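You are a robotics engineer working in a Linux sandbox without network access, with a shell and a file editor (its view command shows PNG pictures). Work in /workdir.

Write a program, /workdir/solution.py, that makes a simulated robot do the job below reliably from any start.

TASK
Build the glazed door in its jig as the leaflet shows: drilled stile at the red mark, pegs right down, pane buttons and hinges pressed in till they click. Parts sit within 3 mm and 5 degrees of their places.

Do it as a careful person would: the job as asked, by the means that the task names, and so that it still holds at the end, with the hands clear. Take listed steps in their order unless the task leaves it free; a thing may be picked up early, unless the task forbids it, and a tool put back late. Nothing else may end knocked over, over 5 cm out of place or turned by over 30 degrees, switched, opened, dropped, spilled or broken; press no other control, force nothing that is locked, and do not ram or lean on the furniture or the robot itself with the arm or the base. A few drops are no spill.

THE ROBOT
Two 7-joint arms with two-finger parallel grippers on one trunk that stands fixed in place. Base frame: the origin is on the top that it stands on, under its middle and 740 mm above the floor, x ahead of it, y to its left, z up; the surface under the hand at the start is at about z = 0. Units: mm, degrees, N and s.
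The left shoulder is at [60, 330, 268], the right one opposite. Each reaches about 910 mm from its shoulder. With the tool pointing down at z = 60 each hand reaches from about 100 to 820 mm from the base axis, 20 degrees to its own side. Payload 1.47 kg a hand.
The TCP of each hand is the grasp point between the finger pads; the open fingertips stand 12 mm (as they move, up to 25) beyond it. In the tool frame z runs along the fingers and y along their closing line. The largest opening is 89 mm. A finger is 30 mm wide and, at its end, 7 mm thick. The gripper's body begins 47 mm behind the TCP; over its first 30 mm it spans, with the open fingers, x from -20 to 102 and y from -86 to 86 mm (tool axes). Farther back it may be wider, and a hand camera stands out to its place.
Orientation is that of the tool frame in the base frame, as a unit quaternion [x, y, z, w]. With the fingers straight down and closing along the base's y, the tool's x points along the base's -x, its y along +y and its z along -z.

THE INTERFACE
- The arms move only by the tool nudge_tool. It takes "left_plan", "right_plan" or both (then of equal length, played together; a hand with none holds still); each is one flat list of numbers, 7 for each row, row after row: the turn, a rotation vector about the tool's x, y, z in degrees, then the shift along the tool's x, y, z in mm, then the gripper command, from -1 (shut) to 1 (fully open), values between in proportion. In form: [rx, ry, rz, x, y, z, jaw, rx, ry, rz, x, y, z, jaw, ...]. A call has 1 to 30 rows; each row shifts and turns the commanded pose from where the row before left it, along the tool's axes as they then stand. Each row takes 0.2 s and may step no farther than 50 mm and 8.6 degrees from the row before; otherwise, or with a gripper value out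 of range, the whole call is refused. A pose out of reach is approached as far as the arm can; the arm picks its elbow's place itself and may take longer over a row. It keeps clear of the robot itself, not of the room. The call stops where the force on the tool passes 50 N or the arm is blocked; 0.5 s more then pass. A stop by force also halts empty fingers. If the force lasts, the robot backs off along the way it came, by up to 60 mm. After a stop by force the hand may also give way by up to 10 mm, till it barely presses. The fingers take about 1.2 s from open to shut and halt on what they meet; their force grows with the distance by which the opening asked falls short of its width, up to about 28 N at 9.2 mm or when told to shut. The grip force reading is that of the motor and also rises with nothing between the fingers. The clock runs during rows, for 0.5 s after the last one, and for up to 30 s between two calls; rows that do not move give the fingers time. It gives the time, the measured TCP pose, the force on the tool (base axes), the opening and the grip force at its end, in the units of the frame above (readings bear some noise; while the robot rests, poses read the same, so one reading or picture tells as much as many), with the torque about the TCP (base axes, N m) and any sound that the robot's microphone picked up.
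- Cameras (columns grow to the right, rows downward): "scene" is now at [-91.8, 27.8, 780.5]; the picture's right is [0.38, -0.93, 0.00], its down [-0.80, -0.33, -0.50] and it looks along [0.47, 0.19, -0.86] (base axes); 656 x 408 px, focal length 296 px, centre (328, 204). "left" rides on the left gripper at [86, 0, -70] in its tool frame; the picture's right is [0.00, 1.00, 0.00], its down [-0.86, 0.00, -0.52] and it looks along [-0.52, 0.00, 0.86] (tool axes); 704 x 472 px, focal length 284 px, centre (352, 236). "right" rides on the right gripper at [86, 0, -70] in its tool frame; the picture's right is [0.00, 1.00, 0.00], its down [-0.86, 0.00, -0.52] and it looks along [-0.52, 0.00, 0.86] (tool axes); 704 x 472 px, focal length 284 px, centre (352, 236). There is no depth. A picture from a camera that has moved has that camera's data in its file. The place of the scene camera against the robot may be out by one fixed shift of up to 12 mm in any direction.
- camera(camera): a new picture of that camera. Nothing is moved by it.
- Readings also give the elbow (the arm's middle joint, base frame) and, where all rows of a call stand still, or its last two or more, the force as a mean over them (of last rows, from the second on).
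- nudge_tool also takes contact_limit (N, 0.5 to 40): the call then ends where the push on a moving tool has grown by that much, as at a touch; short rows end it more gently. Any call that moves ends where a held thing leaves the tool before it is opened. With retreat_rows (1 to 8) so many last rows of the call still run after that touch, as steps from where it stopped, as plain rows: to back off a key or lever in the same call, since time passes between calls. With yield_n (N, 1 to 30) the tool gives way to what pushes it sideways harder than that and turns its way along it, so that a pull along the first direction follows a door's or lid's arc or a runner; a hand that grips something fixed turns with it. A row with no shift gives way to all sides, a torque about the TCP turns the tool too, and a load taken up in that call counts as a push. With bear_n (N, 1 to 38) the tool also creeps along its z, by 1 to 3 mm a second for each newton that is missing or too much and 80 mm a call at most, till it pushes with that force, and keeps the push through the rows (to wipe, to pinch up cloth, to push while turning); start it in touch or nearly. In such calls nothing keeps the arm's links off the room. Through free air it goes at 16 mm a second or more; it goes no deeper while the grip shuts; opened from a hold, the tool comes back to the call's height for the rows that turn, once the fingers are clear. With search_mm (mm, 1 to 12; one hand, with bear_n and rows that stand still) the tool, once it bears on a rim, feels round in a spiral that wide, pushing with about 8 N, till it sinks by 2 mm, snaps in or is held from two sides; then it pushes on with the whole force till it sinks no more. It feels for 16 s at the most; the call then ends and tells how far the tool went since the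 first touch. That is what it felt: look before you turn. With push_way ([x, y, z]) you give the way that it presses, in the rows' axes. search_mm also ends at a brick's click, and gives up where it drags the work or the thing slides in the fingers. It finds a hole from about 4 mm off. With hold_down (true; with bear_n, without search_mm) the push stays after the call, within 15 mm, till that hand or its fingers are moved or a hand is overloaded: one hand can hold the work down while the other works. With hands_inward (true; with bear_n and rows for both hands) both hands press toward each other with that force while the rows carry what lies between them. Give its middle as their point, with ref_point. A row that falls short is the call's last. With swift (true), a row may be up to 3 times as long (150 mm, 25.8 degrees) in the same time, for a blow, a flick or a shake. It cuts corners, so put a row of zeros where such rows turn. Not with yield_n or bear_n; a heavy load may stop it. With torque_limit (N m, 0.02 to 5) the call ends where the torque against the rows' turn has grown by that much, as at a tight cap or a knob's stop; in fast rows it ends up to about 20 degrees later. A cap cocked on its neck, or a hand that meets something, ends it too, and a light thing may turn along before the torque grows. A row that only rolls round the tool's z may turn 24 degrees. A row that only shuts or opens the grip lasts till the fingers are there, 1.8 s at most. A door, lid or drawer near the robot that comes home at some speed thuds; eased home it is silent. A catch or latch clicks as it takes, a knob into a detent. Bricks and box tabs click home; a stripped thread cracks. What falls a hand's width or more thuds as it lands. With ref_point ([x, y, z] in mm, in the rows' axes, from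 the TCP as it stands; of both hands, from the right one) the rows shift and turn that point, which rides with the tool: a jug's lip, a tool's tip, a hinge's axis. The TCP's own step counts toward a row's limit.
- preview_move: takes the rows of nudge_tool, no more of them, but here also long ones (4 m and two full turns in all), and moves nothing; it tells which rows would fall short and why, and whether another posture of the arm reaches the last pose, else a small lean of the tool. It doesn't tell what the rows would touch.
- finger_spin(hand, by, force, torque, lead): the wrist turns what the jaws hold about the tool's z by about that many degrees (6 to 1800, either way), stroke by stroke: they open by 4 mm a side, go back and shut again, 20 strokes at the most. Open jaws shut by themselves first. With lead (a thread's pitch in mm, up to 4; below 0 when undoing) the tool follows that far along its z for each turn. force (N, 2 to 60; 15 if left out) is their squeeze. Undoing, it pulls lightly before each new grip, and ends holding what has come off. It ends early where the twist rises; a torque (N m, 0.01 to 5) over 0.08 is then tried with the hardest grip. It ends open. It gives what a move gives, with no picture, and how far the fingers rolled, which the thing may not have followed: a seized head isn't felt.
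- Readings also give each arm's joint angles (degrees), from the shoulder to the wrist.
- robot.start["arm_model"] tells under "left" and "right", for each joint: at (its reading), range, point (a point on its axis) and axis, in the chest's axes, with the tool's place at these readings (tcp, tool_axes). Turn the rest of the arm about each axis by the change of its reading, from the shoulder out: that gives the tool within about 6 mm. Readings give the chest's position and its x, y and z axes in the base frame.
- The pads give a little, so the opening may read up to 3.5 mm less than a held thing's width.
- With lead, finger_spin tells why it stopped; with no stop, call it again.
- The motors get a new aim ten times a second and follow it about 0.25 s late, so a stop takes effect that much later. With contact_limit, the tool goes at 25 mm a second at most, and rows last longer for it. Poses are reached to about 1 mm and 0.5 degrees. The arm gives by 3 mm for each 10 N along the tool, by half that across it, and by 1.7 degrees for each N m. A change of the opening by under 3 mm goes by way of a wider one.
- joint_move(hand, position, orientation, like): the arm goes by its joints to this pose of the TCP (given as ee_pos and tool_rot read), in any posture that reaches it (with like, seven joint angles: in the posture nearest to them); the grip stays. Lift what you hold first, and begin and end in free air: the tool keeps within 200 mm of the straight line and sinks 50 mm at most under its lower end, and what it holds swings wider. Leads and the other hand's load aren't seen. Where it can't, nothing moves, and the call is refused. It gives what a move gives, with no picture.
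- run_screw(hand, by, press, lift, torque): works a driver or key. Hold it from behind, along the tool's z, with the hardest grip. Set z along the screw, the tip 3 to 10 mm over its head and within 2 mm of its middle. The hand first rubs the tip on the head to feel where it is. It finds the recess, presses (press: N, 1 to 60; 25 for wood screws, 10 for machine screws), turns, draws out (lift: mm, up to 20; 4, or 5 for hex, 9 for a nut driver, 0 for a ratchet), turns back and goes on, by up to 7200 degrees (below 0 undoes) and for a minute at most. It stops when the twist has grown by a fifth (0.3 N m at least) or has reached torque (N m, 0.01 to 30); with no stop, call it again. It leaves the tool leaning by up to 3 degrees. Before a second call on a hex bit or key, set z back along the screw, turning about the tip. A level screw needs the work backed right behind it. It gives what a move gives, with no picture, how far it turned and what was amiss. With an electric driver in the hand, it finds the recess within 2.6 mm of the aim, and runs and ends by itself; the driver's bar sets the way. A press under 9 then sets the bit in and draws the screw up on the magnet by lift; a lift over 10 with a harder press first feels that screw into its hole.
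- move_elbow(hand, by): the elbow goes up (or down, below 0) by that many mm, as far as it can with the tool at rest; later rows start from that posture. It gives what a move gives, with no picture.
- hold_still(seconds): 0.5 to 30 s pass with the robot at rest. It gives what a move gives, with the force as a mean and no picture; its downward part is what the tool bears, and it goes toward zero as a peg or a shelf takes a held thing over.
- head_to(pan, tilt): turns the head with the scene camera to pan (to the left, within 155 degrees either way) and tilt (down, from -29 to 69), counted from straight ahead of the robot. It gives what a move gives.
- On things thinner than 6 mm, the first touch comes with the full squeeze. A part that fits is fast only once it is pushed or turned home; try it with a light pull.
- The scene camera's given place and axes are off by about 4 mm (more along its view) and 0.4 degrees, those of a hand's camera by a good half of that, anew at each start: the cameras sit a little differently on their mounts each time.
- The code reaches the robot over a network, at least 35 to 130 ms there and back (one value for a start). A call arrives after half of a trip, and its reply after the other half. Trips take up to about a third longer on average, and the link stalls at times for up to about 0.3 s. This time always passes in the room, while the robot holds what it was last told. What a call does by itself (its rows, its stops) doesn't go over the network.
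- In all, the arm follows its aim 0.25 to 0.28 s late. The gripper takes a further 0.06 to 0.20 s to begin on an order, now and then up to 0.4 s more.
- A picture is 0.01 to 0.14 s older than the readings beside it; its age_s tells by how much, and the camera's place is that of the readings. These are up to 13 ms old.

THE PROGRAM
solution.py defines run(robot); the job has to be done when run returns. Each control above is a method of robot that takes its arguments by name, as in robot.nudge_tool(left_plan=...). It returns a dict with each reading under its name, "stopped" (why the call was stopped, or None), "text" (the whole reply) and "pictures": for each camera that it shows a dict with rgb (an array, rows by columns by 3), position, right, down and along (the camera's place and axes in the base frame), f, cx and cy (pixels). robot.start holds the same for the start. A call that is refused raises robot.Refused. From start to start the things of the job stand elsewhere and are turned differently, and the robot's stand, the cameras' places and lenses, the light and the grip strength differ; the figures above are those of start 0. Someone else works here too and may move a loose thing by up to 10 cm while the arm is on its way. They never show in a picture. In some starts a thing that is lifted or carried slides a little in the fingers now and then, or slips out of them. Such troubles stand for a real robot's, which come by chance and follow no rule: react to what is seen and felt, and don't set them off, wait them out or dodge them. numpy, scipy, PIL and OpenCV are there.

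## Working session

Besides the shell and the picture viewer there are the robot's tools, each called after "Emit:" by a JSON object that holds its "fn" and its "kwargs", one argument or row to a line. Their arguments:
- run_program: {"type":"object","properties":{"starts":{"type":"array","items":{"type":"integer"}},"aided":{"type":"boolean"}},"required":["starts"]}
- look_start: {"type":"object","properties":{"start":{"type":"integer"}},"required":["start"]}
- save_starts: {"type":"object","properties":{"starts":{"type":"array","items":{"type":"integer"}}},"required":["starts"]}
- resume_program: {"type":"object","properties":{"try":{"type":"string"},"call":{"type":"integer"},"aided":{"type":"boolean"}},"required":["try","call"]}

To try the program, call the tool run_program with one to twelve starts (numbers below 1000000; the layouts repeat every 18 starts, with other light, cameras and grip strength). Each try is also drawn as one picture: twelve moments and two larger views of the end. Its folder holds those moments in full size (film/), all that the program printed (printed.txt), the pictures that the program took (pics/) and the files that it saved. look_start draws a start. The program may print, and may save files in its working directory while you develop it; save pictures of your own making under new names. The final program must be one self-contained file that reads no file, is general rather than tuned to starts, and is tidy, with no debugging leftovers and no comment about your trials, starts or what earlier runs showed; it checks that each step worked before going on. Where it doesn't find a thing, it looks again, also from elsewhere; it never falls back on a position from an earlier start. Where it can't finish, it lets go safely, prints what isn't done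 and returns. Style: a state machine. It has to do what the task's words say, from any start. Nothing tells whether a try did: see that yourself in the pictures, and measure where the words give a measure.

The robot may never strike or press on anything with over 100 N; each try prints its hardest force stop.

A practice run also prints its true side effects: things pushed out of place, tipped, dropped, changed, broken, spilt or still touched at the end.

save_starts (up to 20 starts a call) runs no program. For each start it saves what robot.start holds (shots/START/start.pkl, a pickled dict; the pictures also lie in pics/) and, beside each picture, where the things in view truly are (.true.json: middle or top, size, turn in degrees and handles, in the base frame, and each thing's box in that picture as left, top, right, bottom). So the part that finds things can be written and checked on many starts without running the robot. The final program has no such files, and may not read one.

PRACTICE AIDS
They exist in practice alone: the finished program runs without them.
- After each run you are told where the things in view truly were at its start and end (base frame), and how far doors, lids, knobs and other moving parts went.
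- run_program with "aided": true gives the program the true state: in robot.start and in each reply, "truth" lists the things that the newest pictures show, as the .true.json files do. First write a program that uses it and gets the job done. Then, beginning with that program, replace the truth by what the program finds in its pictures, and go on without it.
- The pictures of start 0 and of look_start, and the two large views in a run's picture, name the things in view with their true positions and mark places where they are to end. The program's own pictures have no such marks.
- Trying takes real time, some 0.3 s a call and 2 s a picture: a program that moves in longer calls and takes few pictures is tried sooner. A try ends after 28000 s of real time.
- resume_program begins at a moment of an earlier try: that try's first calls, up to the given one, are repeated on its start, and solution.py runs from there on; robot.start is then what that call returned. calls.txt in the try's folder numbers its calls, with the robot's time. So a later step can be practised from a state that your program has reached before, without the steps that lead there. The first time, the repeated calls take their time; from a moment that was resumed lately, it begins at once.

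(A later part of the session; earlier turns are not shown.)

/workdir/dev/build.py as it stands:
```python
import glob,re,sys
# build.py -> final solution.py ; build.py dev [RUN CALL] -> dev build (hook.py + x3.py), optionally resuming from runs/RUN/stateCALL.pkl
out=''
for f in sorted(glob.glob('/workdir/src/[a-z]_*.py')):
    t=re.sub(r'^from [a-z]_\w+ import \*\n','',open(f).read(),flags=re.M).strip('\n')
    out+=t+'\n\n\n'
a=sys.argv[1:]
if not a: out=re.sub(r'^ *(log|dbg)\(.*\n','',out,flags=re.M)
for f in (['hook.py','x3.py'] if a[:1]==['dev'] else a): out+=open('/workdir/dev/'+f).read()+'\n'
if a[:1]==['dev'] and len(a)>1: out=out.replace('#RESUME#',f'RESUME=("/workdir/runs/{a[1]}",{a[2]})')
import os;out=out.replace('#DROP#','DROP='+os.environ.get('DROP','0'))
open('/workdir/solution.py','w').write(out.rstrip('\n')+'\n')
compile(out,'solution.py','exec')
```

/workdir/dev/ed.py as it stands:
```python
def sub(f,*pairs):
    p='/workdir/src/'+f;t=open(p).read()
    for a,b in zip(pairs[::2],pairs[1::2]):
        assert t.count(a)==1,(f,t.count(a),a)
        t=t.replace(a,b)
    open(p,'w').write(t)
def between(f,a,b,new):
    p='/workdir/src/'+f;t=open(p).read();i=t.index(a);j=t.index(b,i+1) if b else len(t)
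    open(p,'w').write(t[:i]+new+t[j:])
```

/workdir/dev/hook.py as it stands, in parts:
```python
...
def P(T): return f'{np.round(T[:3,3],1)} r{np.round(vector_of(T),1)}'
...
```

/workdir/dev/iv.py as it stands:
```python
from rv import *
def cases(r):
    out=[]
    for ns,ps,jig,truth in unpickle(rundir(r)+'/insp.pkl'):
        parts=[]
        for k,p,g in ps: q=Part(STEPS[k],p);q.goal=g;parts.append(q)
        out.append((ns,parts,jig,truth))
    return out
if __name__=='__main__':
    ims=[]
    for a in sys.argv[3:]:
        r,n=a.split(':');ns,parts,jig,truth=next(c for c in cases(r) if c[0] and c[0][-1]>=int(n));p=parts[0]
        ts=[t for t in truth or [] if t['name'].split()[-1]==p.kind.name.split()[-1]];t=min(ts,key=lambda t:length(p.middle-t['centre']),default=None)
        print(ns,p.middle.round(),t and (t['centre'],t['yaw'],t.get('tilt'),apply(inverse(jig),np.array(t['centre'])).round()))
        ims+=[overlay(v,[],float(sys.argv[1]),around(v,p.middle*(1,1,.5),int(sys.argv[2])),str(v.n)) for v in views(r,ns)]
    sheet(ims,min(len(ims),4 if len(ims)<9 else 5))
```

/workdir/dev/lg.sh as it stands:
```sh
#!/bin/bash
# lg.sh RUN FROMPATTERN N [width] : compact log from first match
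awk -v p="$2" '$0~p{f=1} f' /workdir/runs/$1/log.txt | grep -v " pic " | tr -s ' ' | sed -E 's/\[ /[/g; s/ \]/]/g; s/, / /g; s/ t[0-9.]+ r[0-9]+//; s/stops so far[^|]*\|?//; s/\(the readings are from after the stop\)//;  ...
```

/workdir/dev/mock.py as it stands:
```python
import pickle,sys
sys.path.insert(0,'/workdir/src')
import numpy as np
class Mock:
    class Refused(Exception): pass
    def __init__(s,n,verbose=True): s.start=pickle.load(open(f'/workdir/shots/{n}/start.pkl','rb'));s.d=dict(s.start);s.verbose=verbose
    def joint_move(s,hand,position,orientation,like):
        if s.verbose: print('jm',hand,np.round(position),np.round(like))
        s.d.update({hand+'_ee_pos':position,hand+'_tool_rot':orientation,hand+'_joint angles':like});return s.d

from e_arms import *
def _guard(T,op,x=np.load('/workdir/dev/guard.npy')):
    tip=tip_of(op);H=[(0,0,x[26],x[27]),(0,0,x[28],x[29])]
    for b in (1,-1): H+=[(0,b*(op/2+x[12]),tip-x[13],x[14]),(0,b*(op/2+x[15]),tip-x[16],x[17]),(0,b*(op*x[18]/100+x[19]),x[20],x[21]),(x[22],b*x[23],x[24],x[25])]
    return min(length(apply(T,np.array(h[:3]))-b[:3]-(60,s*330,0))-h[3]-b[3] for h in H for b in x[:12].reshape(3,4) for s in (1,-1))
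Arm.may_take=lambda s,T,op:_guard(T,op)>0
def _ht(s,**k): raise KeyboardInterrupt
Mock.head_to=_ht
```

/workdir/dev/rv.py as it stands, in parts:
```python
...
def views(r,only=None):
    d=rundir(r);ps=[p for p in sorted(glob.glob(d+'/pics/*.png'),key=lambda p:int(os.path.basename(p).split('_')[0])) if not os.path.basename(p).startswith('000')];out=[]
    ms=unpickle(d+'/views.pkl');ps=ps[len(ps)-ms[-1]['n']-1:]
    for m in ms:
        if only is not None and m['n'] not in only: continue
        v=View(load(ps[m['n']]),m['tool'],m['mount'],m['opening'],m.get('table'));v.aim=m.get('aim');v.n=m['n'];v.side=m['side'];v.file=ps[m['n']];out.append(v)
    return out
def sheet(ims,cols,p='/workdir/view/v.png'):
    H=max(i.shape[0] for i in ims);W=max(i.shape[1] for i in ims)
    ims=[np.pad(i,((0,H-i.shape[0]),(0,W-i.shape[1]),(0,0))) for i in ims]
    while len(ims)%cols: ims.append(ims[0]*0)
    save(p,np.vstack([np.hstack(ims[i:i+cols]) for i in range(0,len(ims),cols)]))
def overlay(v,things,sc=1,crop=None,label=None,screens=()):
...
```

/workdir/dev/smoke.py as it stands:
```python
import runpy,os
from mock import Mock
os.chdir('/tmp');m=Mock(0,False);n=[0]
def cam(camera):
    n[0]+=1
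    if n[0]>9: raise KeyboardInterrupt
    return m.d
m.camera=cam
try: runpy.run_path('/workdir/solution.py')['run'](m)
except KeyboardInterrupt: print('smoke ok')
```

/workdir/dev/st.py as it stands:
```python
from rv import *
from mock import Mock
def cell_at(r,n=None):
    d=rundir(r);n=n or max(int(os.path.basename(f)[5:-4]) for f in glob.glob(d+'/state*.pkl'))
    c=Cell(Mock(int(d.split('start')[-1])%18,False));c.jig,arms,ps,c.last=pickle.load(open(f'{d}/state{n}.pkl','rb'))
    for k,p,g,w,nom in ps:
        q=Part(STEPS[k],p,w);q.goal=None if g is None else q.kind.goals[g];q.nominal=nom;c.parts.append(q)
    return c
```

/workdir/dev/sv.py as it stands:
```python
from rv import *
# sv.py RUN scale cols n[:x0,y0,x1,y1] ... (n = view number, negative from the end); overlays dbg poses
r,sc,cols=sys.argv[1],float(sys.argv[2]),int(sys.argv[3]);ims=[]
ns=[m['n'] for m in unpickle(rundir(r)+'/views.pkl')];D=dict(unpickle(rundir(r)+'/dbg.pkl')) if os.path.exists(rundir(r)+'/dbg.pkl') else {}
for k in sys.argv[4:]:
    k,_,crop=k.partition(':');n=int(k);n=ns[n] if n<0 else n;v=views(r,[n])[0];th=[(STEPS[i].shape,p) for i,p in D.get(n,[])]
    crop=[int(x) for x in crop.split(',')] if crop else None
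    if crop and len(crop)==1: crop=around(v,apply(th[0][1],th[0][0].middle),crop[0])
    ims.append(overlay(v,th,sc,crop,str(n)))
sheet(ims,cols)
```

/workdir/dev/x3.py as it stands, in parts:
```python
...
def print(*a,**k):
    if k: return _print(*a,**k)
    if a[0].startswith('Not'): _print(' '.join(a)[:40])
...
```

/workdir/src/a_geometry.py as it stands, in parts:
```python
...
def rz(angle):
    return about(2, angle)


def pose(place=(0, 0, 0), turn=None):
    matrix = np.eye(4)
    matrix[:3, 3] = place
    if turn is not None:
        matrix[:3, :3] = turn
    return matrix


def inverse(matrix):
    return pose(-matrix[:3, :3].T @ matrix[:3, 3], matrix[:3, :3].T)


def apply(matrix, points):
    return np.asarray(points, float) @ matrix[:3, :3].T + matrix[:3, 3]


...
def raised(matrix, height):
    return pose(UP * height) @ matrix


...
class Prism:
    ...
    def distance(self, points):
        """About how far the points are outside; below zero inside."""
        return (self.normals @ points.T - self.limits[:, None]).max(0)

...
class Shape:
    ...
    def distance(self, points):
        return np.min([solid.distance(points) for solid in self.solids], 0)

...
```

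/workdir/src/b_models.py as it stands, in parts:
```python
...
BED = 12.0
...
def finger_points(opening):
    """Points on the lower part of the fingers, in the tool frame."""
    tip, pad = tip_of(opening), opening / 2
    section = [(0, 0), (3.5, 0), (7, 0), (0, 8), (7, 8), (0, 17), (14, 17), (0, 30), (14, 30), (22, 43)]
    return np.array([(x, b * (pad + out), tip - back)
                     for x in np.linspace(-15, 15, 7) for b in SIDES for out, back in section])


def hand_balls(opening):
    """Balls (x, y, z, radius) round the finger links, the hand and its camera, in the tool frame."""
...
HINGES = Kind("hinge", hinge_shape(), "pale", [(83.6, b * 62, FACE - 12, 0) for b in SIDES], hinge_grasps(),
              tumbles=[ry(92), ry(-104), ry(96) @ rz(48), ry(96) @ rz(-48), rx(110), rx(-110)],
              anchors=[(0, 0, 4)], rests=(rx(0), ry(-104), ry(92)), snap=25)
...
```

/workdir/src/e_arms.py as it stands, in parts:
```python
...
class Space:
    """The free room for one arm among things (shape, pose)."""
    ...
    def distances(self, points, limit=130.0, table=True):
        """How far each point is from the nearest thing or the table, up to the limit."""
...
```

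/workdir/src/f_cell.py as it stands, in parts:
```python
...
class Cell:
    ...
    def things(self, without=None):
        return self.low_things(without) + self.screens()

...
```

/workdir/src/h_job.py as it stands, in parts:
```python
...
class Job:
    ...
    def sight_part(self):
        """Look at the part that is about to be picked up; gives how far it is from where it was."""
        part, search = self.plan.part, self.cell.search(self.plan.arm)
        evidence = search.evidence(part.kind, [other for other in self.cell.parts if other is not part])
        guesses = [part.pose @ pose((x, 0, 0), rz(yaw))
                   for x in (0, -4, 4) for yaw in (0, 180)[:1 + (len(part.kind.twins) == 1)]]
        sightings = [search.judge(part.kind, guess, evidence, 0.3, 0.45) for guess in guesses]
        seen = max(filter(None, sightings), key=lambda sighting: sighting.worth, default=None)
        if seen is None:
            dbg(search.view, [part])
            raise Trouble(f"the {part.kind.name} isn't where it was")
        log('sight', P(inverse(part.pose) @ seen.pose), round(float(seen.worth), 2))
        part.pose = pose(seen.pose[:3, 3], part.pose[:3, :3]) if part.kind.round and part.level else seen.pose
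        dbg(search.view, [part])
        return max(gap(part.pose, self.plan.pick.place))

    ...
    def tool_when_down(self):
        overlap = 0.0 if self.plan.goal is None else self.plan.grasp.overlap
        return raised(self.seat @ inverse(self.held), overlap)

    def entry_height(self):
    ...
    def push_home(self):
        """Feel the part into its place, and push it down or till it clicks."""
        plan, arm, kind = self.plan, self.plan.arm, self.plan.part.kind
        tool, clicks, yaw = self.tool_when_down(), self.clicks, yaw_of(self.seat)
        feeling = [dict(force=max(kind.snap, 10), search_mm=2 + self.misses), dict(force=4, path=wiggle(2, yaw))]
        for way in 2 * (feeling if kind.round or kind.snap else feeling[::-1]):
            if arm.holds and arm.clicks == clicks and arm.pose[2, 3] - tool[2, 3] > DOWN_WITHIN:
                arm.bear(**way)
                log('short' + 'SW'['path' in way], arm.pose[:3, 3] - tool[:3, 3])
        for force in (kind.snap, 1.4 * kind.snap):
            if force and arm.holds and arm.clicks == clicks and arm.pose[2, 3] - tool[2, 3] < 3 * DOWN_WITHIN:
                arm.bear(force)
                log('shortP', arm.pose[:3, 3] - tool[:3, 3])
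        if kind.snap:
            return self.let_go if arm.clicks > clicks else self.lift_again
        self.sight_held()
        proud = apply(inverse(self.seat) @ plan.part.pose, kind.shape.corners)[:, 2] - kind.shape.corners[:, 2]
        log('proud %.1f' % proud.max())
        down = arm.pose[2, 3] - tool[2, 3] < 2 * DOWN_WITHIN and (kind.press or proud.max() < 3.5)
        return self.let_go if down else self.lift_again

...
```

```bash
cd /workdir/dev && python3 - <<'EOF'
from ed import *
sub('h_job.py','''        overlap = 0.0 if self.plan.goal is None else self.plan.grasp.overlap
        return raised(self.seat @ inverse(self.held), overlap)
''','''        return raised(self.seat @ inverse(self.held), self.shortfall())

    def shortfall(self):
        """How far the held part is above its place when the fingertips meet the door or the jig."""
        tips = apply(self.seat @ inverse(self.held), finger_points(self.plan.arm.opening))[:, 2].min()
        return 0.0 if self.plan.goal is None else max(self.plan.grasp.overlap, BED - tips)
''','proud.max() < 3.5)','proud.max() < 3.5 + self.shortfall())')
EOF
cd ..; awk '/PLACED pane button/{n++} n>=4' runs/022_start37/log.txt > /tmp/l.txt; mkdir -p runs/tmp; cp /tmp/l.txt runs/tmp/log.txt; dev/lg.sh tmp "PLACED" 300 150 | grep -v "joint \|predicted\|prev \|held\|host" | head -48; tail -400 runs/022_start43/log.txt | grep -v " pic \|joint \|prev " | grep "STATE\|INSPECT\|TROUBLE\|SURVEY" | tail -12 | cut -c1-150
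```

```text
PLACED pane button [0.1 0.5 0.] r[0. 0. -3.3] 0.67 1.00
STATE choose 2256
STATE approach 2256 hinge left [6. -0. 61.] lean 0 cost 0.8 
 #2257 nudge l [248.4 -52.9 127.1] F [-0.4 0.0 -0.6] w 31.9 
sight [0.6 0.5 0.] r[0. 0. 0.9] 1.74
 #2261 nudge l [543.8 464.8 84.3] F [0.0 -0.3 0.1] w 31.9 
STATE pick 2261
TROUBLE the hinge isn't where it was
STATE recover 2262
 #2263 nudge l [543.5 465.5 84.3] F [-0.6 -0.5 0.3] w 31.9 
 #2264 nudge l [544.5 465.9 105.8] F [-0.4 -0.3 0.1] w 31.9 
STATE look_again 2264
INSPECT hinge [545. 471. 30.] 1.90 -> ([544.3 471.2 29.8] 'tilt 1 0.55 0.95')
STATE find_parts 2269
STATE choose 2269
STATE approach 2269 hinge left [6. 0. 61.] lean 0 cost 1.3 
 #2270 nudge l [546.7 475.4 150.6] F [-0.7 -0.8 0.0] w 31.9 
sight [-0. 0.3 0.] r[0. 0. 0.6] 2.06
 #2273 nudge l [545.1 466.1 85.7] F [0.3 -0.7 0.4] w 31.9 
STATE pick 2273
sight [0.1 0.1 0.] r[0. 0. 0.8] 2.0
 #2275 nudge l [546.6 464.0 60.8] F [-0.6 0.5 0.3] w 31.9 {'contact_limit': 5} 
 #2276 nudge l [546.5 464.0 60.6] F [-0.7 0.2 0.3] w 15.0 
 #2277 nudge l [546.6 465.8 88.0] F [-0.5 -0.3 -1.0] w 15.0 
STATE carry 2277
 #2279 nudge l [331.7 320.1 88.8] F [0.5 1.0 -0.1] w 15.0 [9 -25 -8 167 -5 39 -60] 
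 #2280 nudge l [329.3 303.2 88.4] F [-0.1 -0.3 -1.2] w 15.0 
 #2281 nudge l [329.3 303.3 88.3] F [0.4 0.8 0.7] w 40.1 
 #2282 nudge l [329.5 302.0 113.0] F [-1.0 0.8 -0.8] w 40.1 
 #2283 nudge l [329.6 302.3 113.2] F [0.7 -0.4 0.1] w 4.0 
TROUBLE TD
STATE recover 2283
 #2284 nudge l [329.6 302.3 113.2] F [-0.2 -0.5 -0.3] w 21.2 
 #2285 nudge l [330.1 301.2 121.7] F [-0.8 -0.1 -0.4] w 21.2 
STATE look_again 2285
INSPECT hinge [332. 295. 83.] 3.00 -> ([331.1 295.5 30.0] 'tilt 0 0.61 1.04')
STATE find_parts 2289
STATE choose 2289
STATE approach 2289 hinge right [6. -0. 61.] lean 0 cost 1.6 
 #2291 nudge r [153.4 -329.5 562.8] F [0.0 0.0 0.7] w 31.7 
sight [-0.1 -0.1 0.] r[0. 0. -0.4] 1.84
 #2295 nudge r [329.9 300.5 84.8] F [-0.2 0.5 -0.9] w 31.7 
STATE pick 2295
sight [0.3 0.2 0.] r[0. 0. 1.1] 1.69
 #2297 nudge r [329.2 300.6 59.9] F [-0.1 -0.5 -0.2] w 31.7 {'contact_limit': 5} 
 #2298 nudge r [329.2 300.4 59.6] F [0.2 -0.9 0.2] w 15.0 
 #2299 nudge r [331.0 298.6 87.2] F [0.5 -1.5 -1.0] w 15.3 
STATE carry 2299
STATE pick 1410
STATE carry 1414
TROUBLE TD
STATE recover 1419
STATE look_again 1421
INSPECT hinge [ 515. -168.  132.] 1.96 -> ([593.5, -154.9, 19.4], 'tilt 117 0.55 0.91')
STATE find_parts 1427
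STATE choose 1427
STATE give_up 1427
STATE give_up
STATE choose 1427
STATE finish 1427
```

```bash
cd /workdir; dev/lg.sh tmp "STATE carry 2299" 500 150 | grep -v "joint \|predicted\|prev \|held\|host\|nudge\|find_parts\|look_again\|recover" | head -48; cd dev; python3 iv.py 2.4 60 022_start43:$(python3 -c "
from iv import *
print(cases('022_start43')[-1][0][-1])") 022_start37:$(python3 -c "
from iv import *
print(cases('022_start37')[-1][0][-1])")
```

```text
STATE carry 2299
SLID [0.3 -0.1 15.1] r[-0. 5.6 0.] 0.17 0.52
STATE line_up 2301
STATE insert 2303
short [-0.32 -0.17 2.62]
STATE let_go 2305
STATE check 2307
PLACED hinge [-0.9 -0.9 0.] r[0. 0. 0.6] 0.67 0.77
STATE choose 2308
STATE approach 2308 hinge left [6. -0. 61.] lean 0 cost 0.9 
sight [0.4 -0.6 0.] r[0. 0. -1.] 1.9
STATE pick 2313
sight [-0.5 -0. 0.] r[0. 0. -0.1] 1.83
STATE carry 2317
TROUBLE TD
INSPECT hinge [447. 225. 82.] 1.76 -> ([460.7 284.5 13.2] 'tilt 90 0.49 0.94')
STATE choose 2328
STATE approach 2366 hinge left [-17. 0. 42.] lean 50 cost 4.3 stage
sight [-0. -0.2 -0.5] r[1. -0. 0.] 1.69
STATE pick 2371
sight [0. 0.4 -1.2] r[0.2 -0. 0.] 1.04
TROUBLE the fingers don't get down beside the hinge
INSPECT hinge [460. 283. 13.] 3.00 -> ([460.3 283.3 13.2] 'tilt 92 0.48 0.94')
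STATE choose 2379
STATE approach 2411 hinge left [-17. 0. 38.] lean 60 cost 4.4 stage
sight [0. 0. -0.5] r[0.5 0. 0.] 1.95
STATE pick 2416
sight [0. -0.1 -0.1] r[-0. -0. -0.] 1.51
TROUBLE the fingers don't get down beside the hinge
INSPECT hinge [460. 283. 13.] 3.00 -> ([459.5 282.8 12.8] 'tilt 92 0.50 0.96')
STATE choose 2424
STATE approach 2450 hinge left [-17. 0. 38.] lean 60 cost 4.5 stage
sight [-4. -0.3 0.3] r[-0.2 -0. -0.] 1.91
STATE choose 2454
STATE approach 2480 hinge left [-15. 0. 46.] lean 40 cost 4.5 stage
sight [4. -0.1 0.5] r[-0. -0. -0.] 1.71
STATE choose 2484
STATE approach 2508 hinge left [-15. 0. 46.] lean 40 cost 4.6 stage
sight [4. -0.3 0.4] r[-0.8 -0. -0.] 1.7
STATE choose 2511
STATE give_up 2511
STATE give_up
STATE choose 2511
STATE finish 2511
[503, 504] [ 515. -168.  132.] ([524.0, -222.0, 49.0], -45.0, 0, array([83., 62., 49.]))
[702, 703] [460. 283.  13.] None
```

View /workdir/view/v.png

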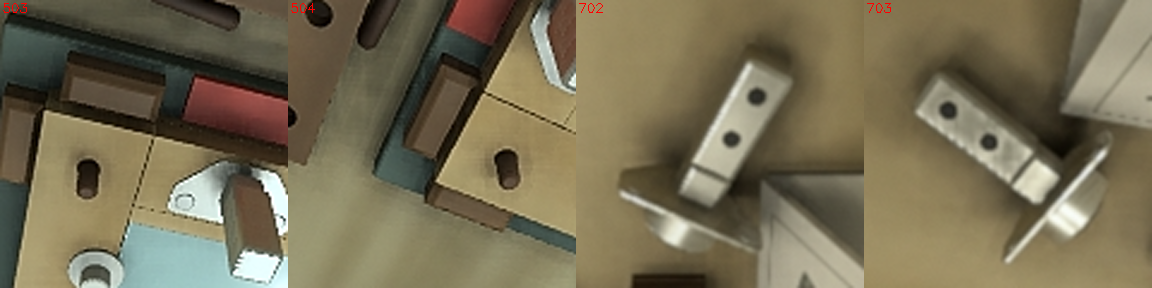

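```bash
cd /workdir; dev/lg.sh tmp "STATE approach 2366" 14 210 | grep -v "prev " | tail -9;  dev/lg.sh tmp "STATE pick 2416" 4 210; cd dev; python3 - <<'EOF'
from st import *
vs=views('022_start37',range(696,712))
print([(v.n,v.tool[:3,3].round().tolist()) for v in vs])
c=cell_at('022_start37',2379)
p=[p for p in c.parts if p.kind is HINGES and p.goal is None][0]
print(P(p.pose), P(inverse(c.jig)@p.pose))
sheet([overlay(v,[(p.kind.shape,p.pose)],0.8,(150,100,550,472),str(v.n)) for v in vs if v.n in (697,701,704,705)],4)
EOF
```

```text
 #2371 nudge l [467.1 292.3 54.2] F [-0.8 0.3 0.0] w 24.8 
STATE pick 2371
sight [0. 0.4 -1.2] r[0.2 -0. 0.] 1.04
 #2373 nudge l [466.6 292.4 39.9] F [0.0 -0.8 -1.0] w 24.8 {'contact_limit': 5} stopped in row 5 (left hand): the force on the tool changed by as much as was asked; the commanded pose now lies on the row's line
TROUBLE the fingers don't get down beside the hinge
STATE recover 2373
 #2374 nudge l [467.0 292.6 40.2] F [-0.8 0.9 0.2] w 24.8 
 #2375 nudge l [467.3 292.8 105.4] F [-0.5 -0.3 -0.3] w 24.8 
STATE look_again 2375
STATE pick 2416
sight [0. -0.1 -0.1] r[-0. -0. -0.] 1.51
 #2418 nudge l [465.4 289.6 41.5] F [0.5 0.4 -0.7] w 20.1 {'contact_limit': 5} stopped in row 5 (left hand): the force on the tool changed by as much as was asked; the commanded pose now lies on the row's line 
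TROUBLE the fingers don't get down beside the hinge
[(696, [468.0, 294.0, 93.0]), (697, [467.0, 292.0, 54.0]), (698, [460.0, 288.0, 143.0]), (699, [438.0, 278.0, 140.0]), (700, [463.0, 292.0, 93.0]), (701, [464.0, 289.0, 56.0]), (702, [461.0, 288.0, 143.0]), (703, [438.0, 278.0, 141.0]), (704, [464.0, 290.0, 93.0]), (705, [468.0, 297.0, 94.0]), (706, [469.0, 298.0, 90.0])]
[445.4 257.2  14.8] r[-48.6  81.6  45.5] [166.1 196.4  14.8] r[-48.4  81.7  45.3]
```

View /workdir/view/v.png

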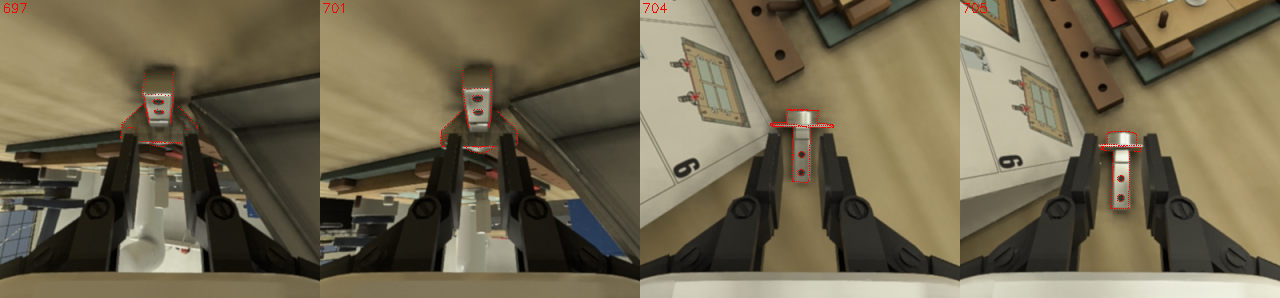

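```bash
cd /workdir/dev; python3 - <<'EOF'
from st import *
c=cell_at('022_start37',2379)
p=[p for p in c.parts if p.kind is HINGES and p.goal is None][0]
for v,z,w in zip(views('022_start37',(697,701)),(39.9,41.5),(24.8,20.1)):
    T=v.tool.copy();T[2,3]=z
    print(T[:3,:3].round(2).tolist())
    b=hand_balls(w);sp=Space(None,c.things(p))
    print((sp.distances(apply(T,b[:,:3]))-b[:,3]).round(), (apply(T,b[:,:3])[:,2]-b[:,3]).round())
    f=apply(T,finger_points(w))
    print('fingers',sp.distances(f).min().round(1),'own',p.kind.shape.distance(apply(inverse(p.pose),f)).min().round(1))
EOF
python3 sv.py 022_start37 0.8 1 701
```

```text
[[0.37, 0.87, -0.33], [0.67, -0.5, -0.55], [-0.64, -0.02, -0.76]]
[56. 83. 67. 52.  6. 13. 21. 16. 29. 50. 39. 17.] [109. 147. 185.  52.  44.  65.  70.  16.  45.  66.  71.  17.]
fingers 2.6 own 3.0
[[0.44, 0.86, -0.25], [0.73, -0.5, -0.46], [-0.52, 0.02, -0.85]]
[39. 63. 84. 68.  1.  6.  9. 35. 30. 43. 27. 34.] [123. 166. 208.  68.  49.  73.  81.  35.  48.  71.  80.  34.]
fingers 3.3 own 1.1
```

View /workdir/view/v.png

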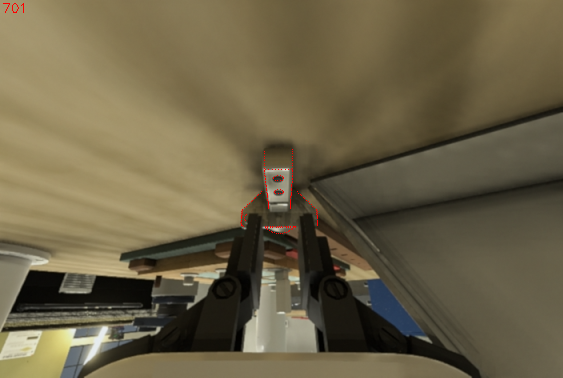

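```bash
cd /workdir/dev && python3 - <<'EOF'
from ed import *
sub('h_job.py','''        guesses = [part.pose @ pose((x, 0, 0), rz(yaw))
                   for x in (0, -4, 4) for yaw in (0, 180)[:1 + (len(part.kind.twins) == 1)]]
''','''        yaws = (0, 180) if part.level and len(part.kind.twins) == 1 else (0,)
        guesses = [pose(part.pose[:3, 0] * (shift, shift, 0)) @ part.pose @ pose(turn=rz(yaw))
                   for shift in (0, -4, 4) for yaw in yaws]
''')
EOF
cd ..; python3 dev/build.py dev && OMP_NUM_THREADS=1 python3 dev/smoke.py 2>&1 | tail -3
```

```text
smoke ok
```

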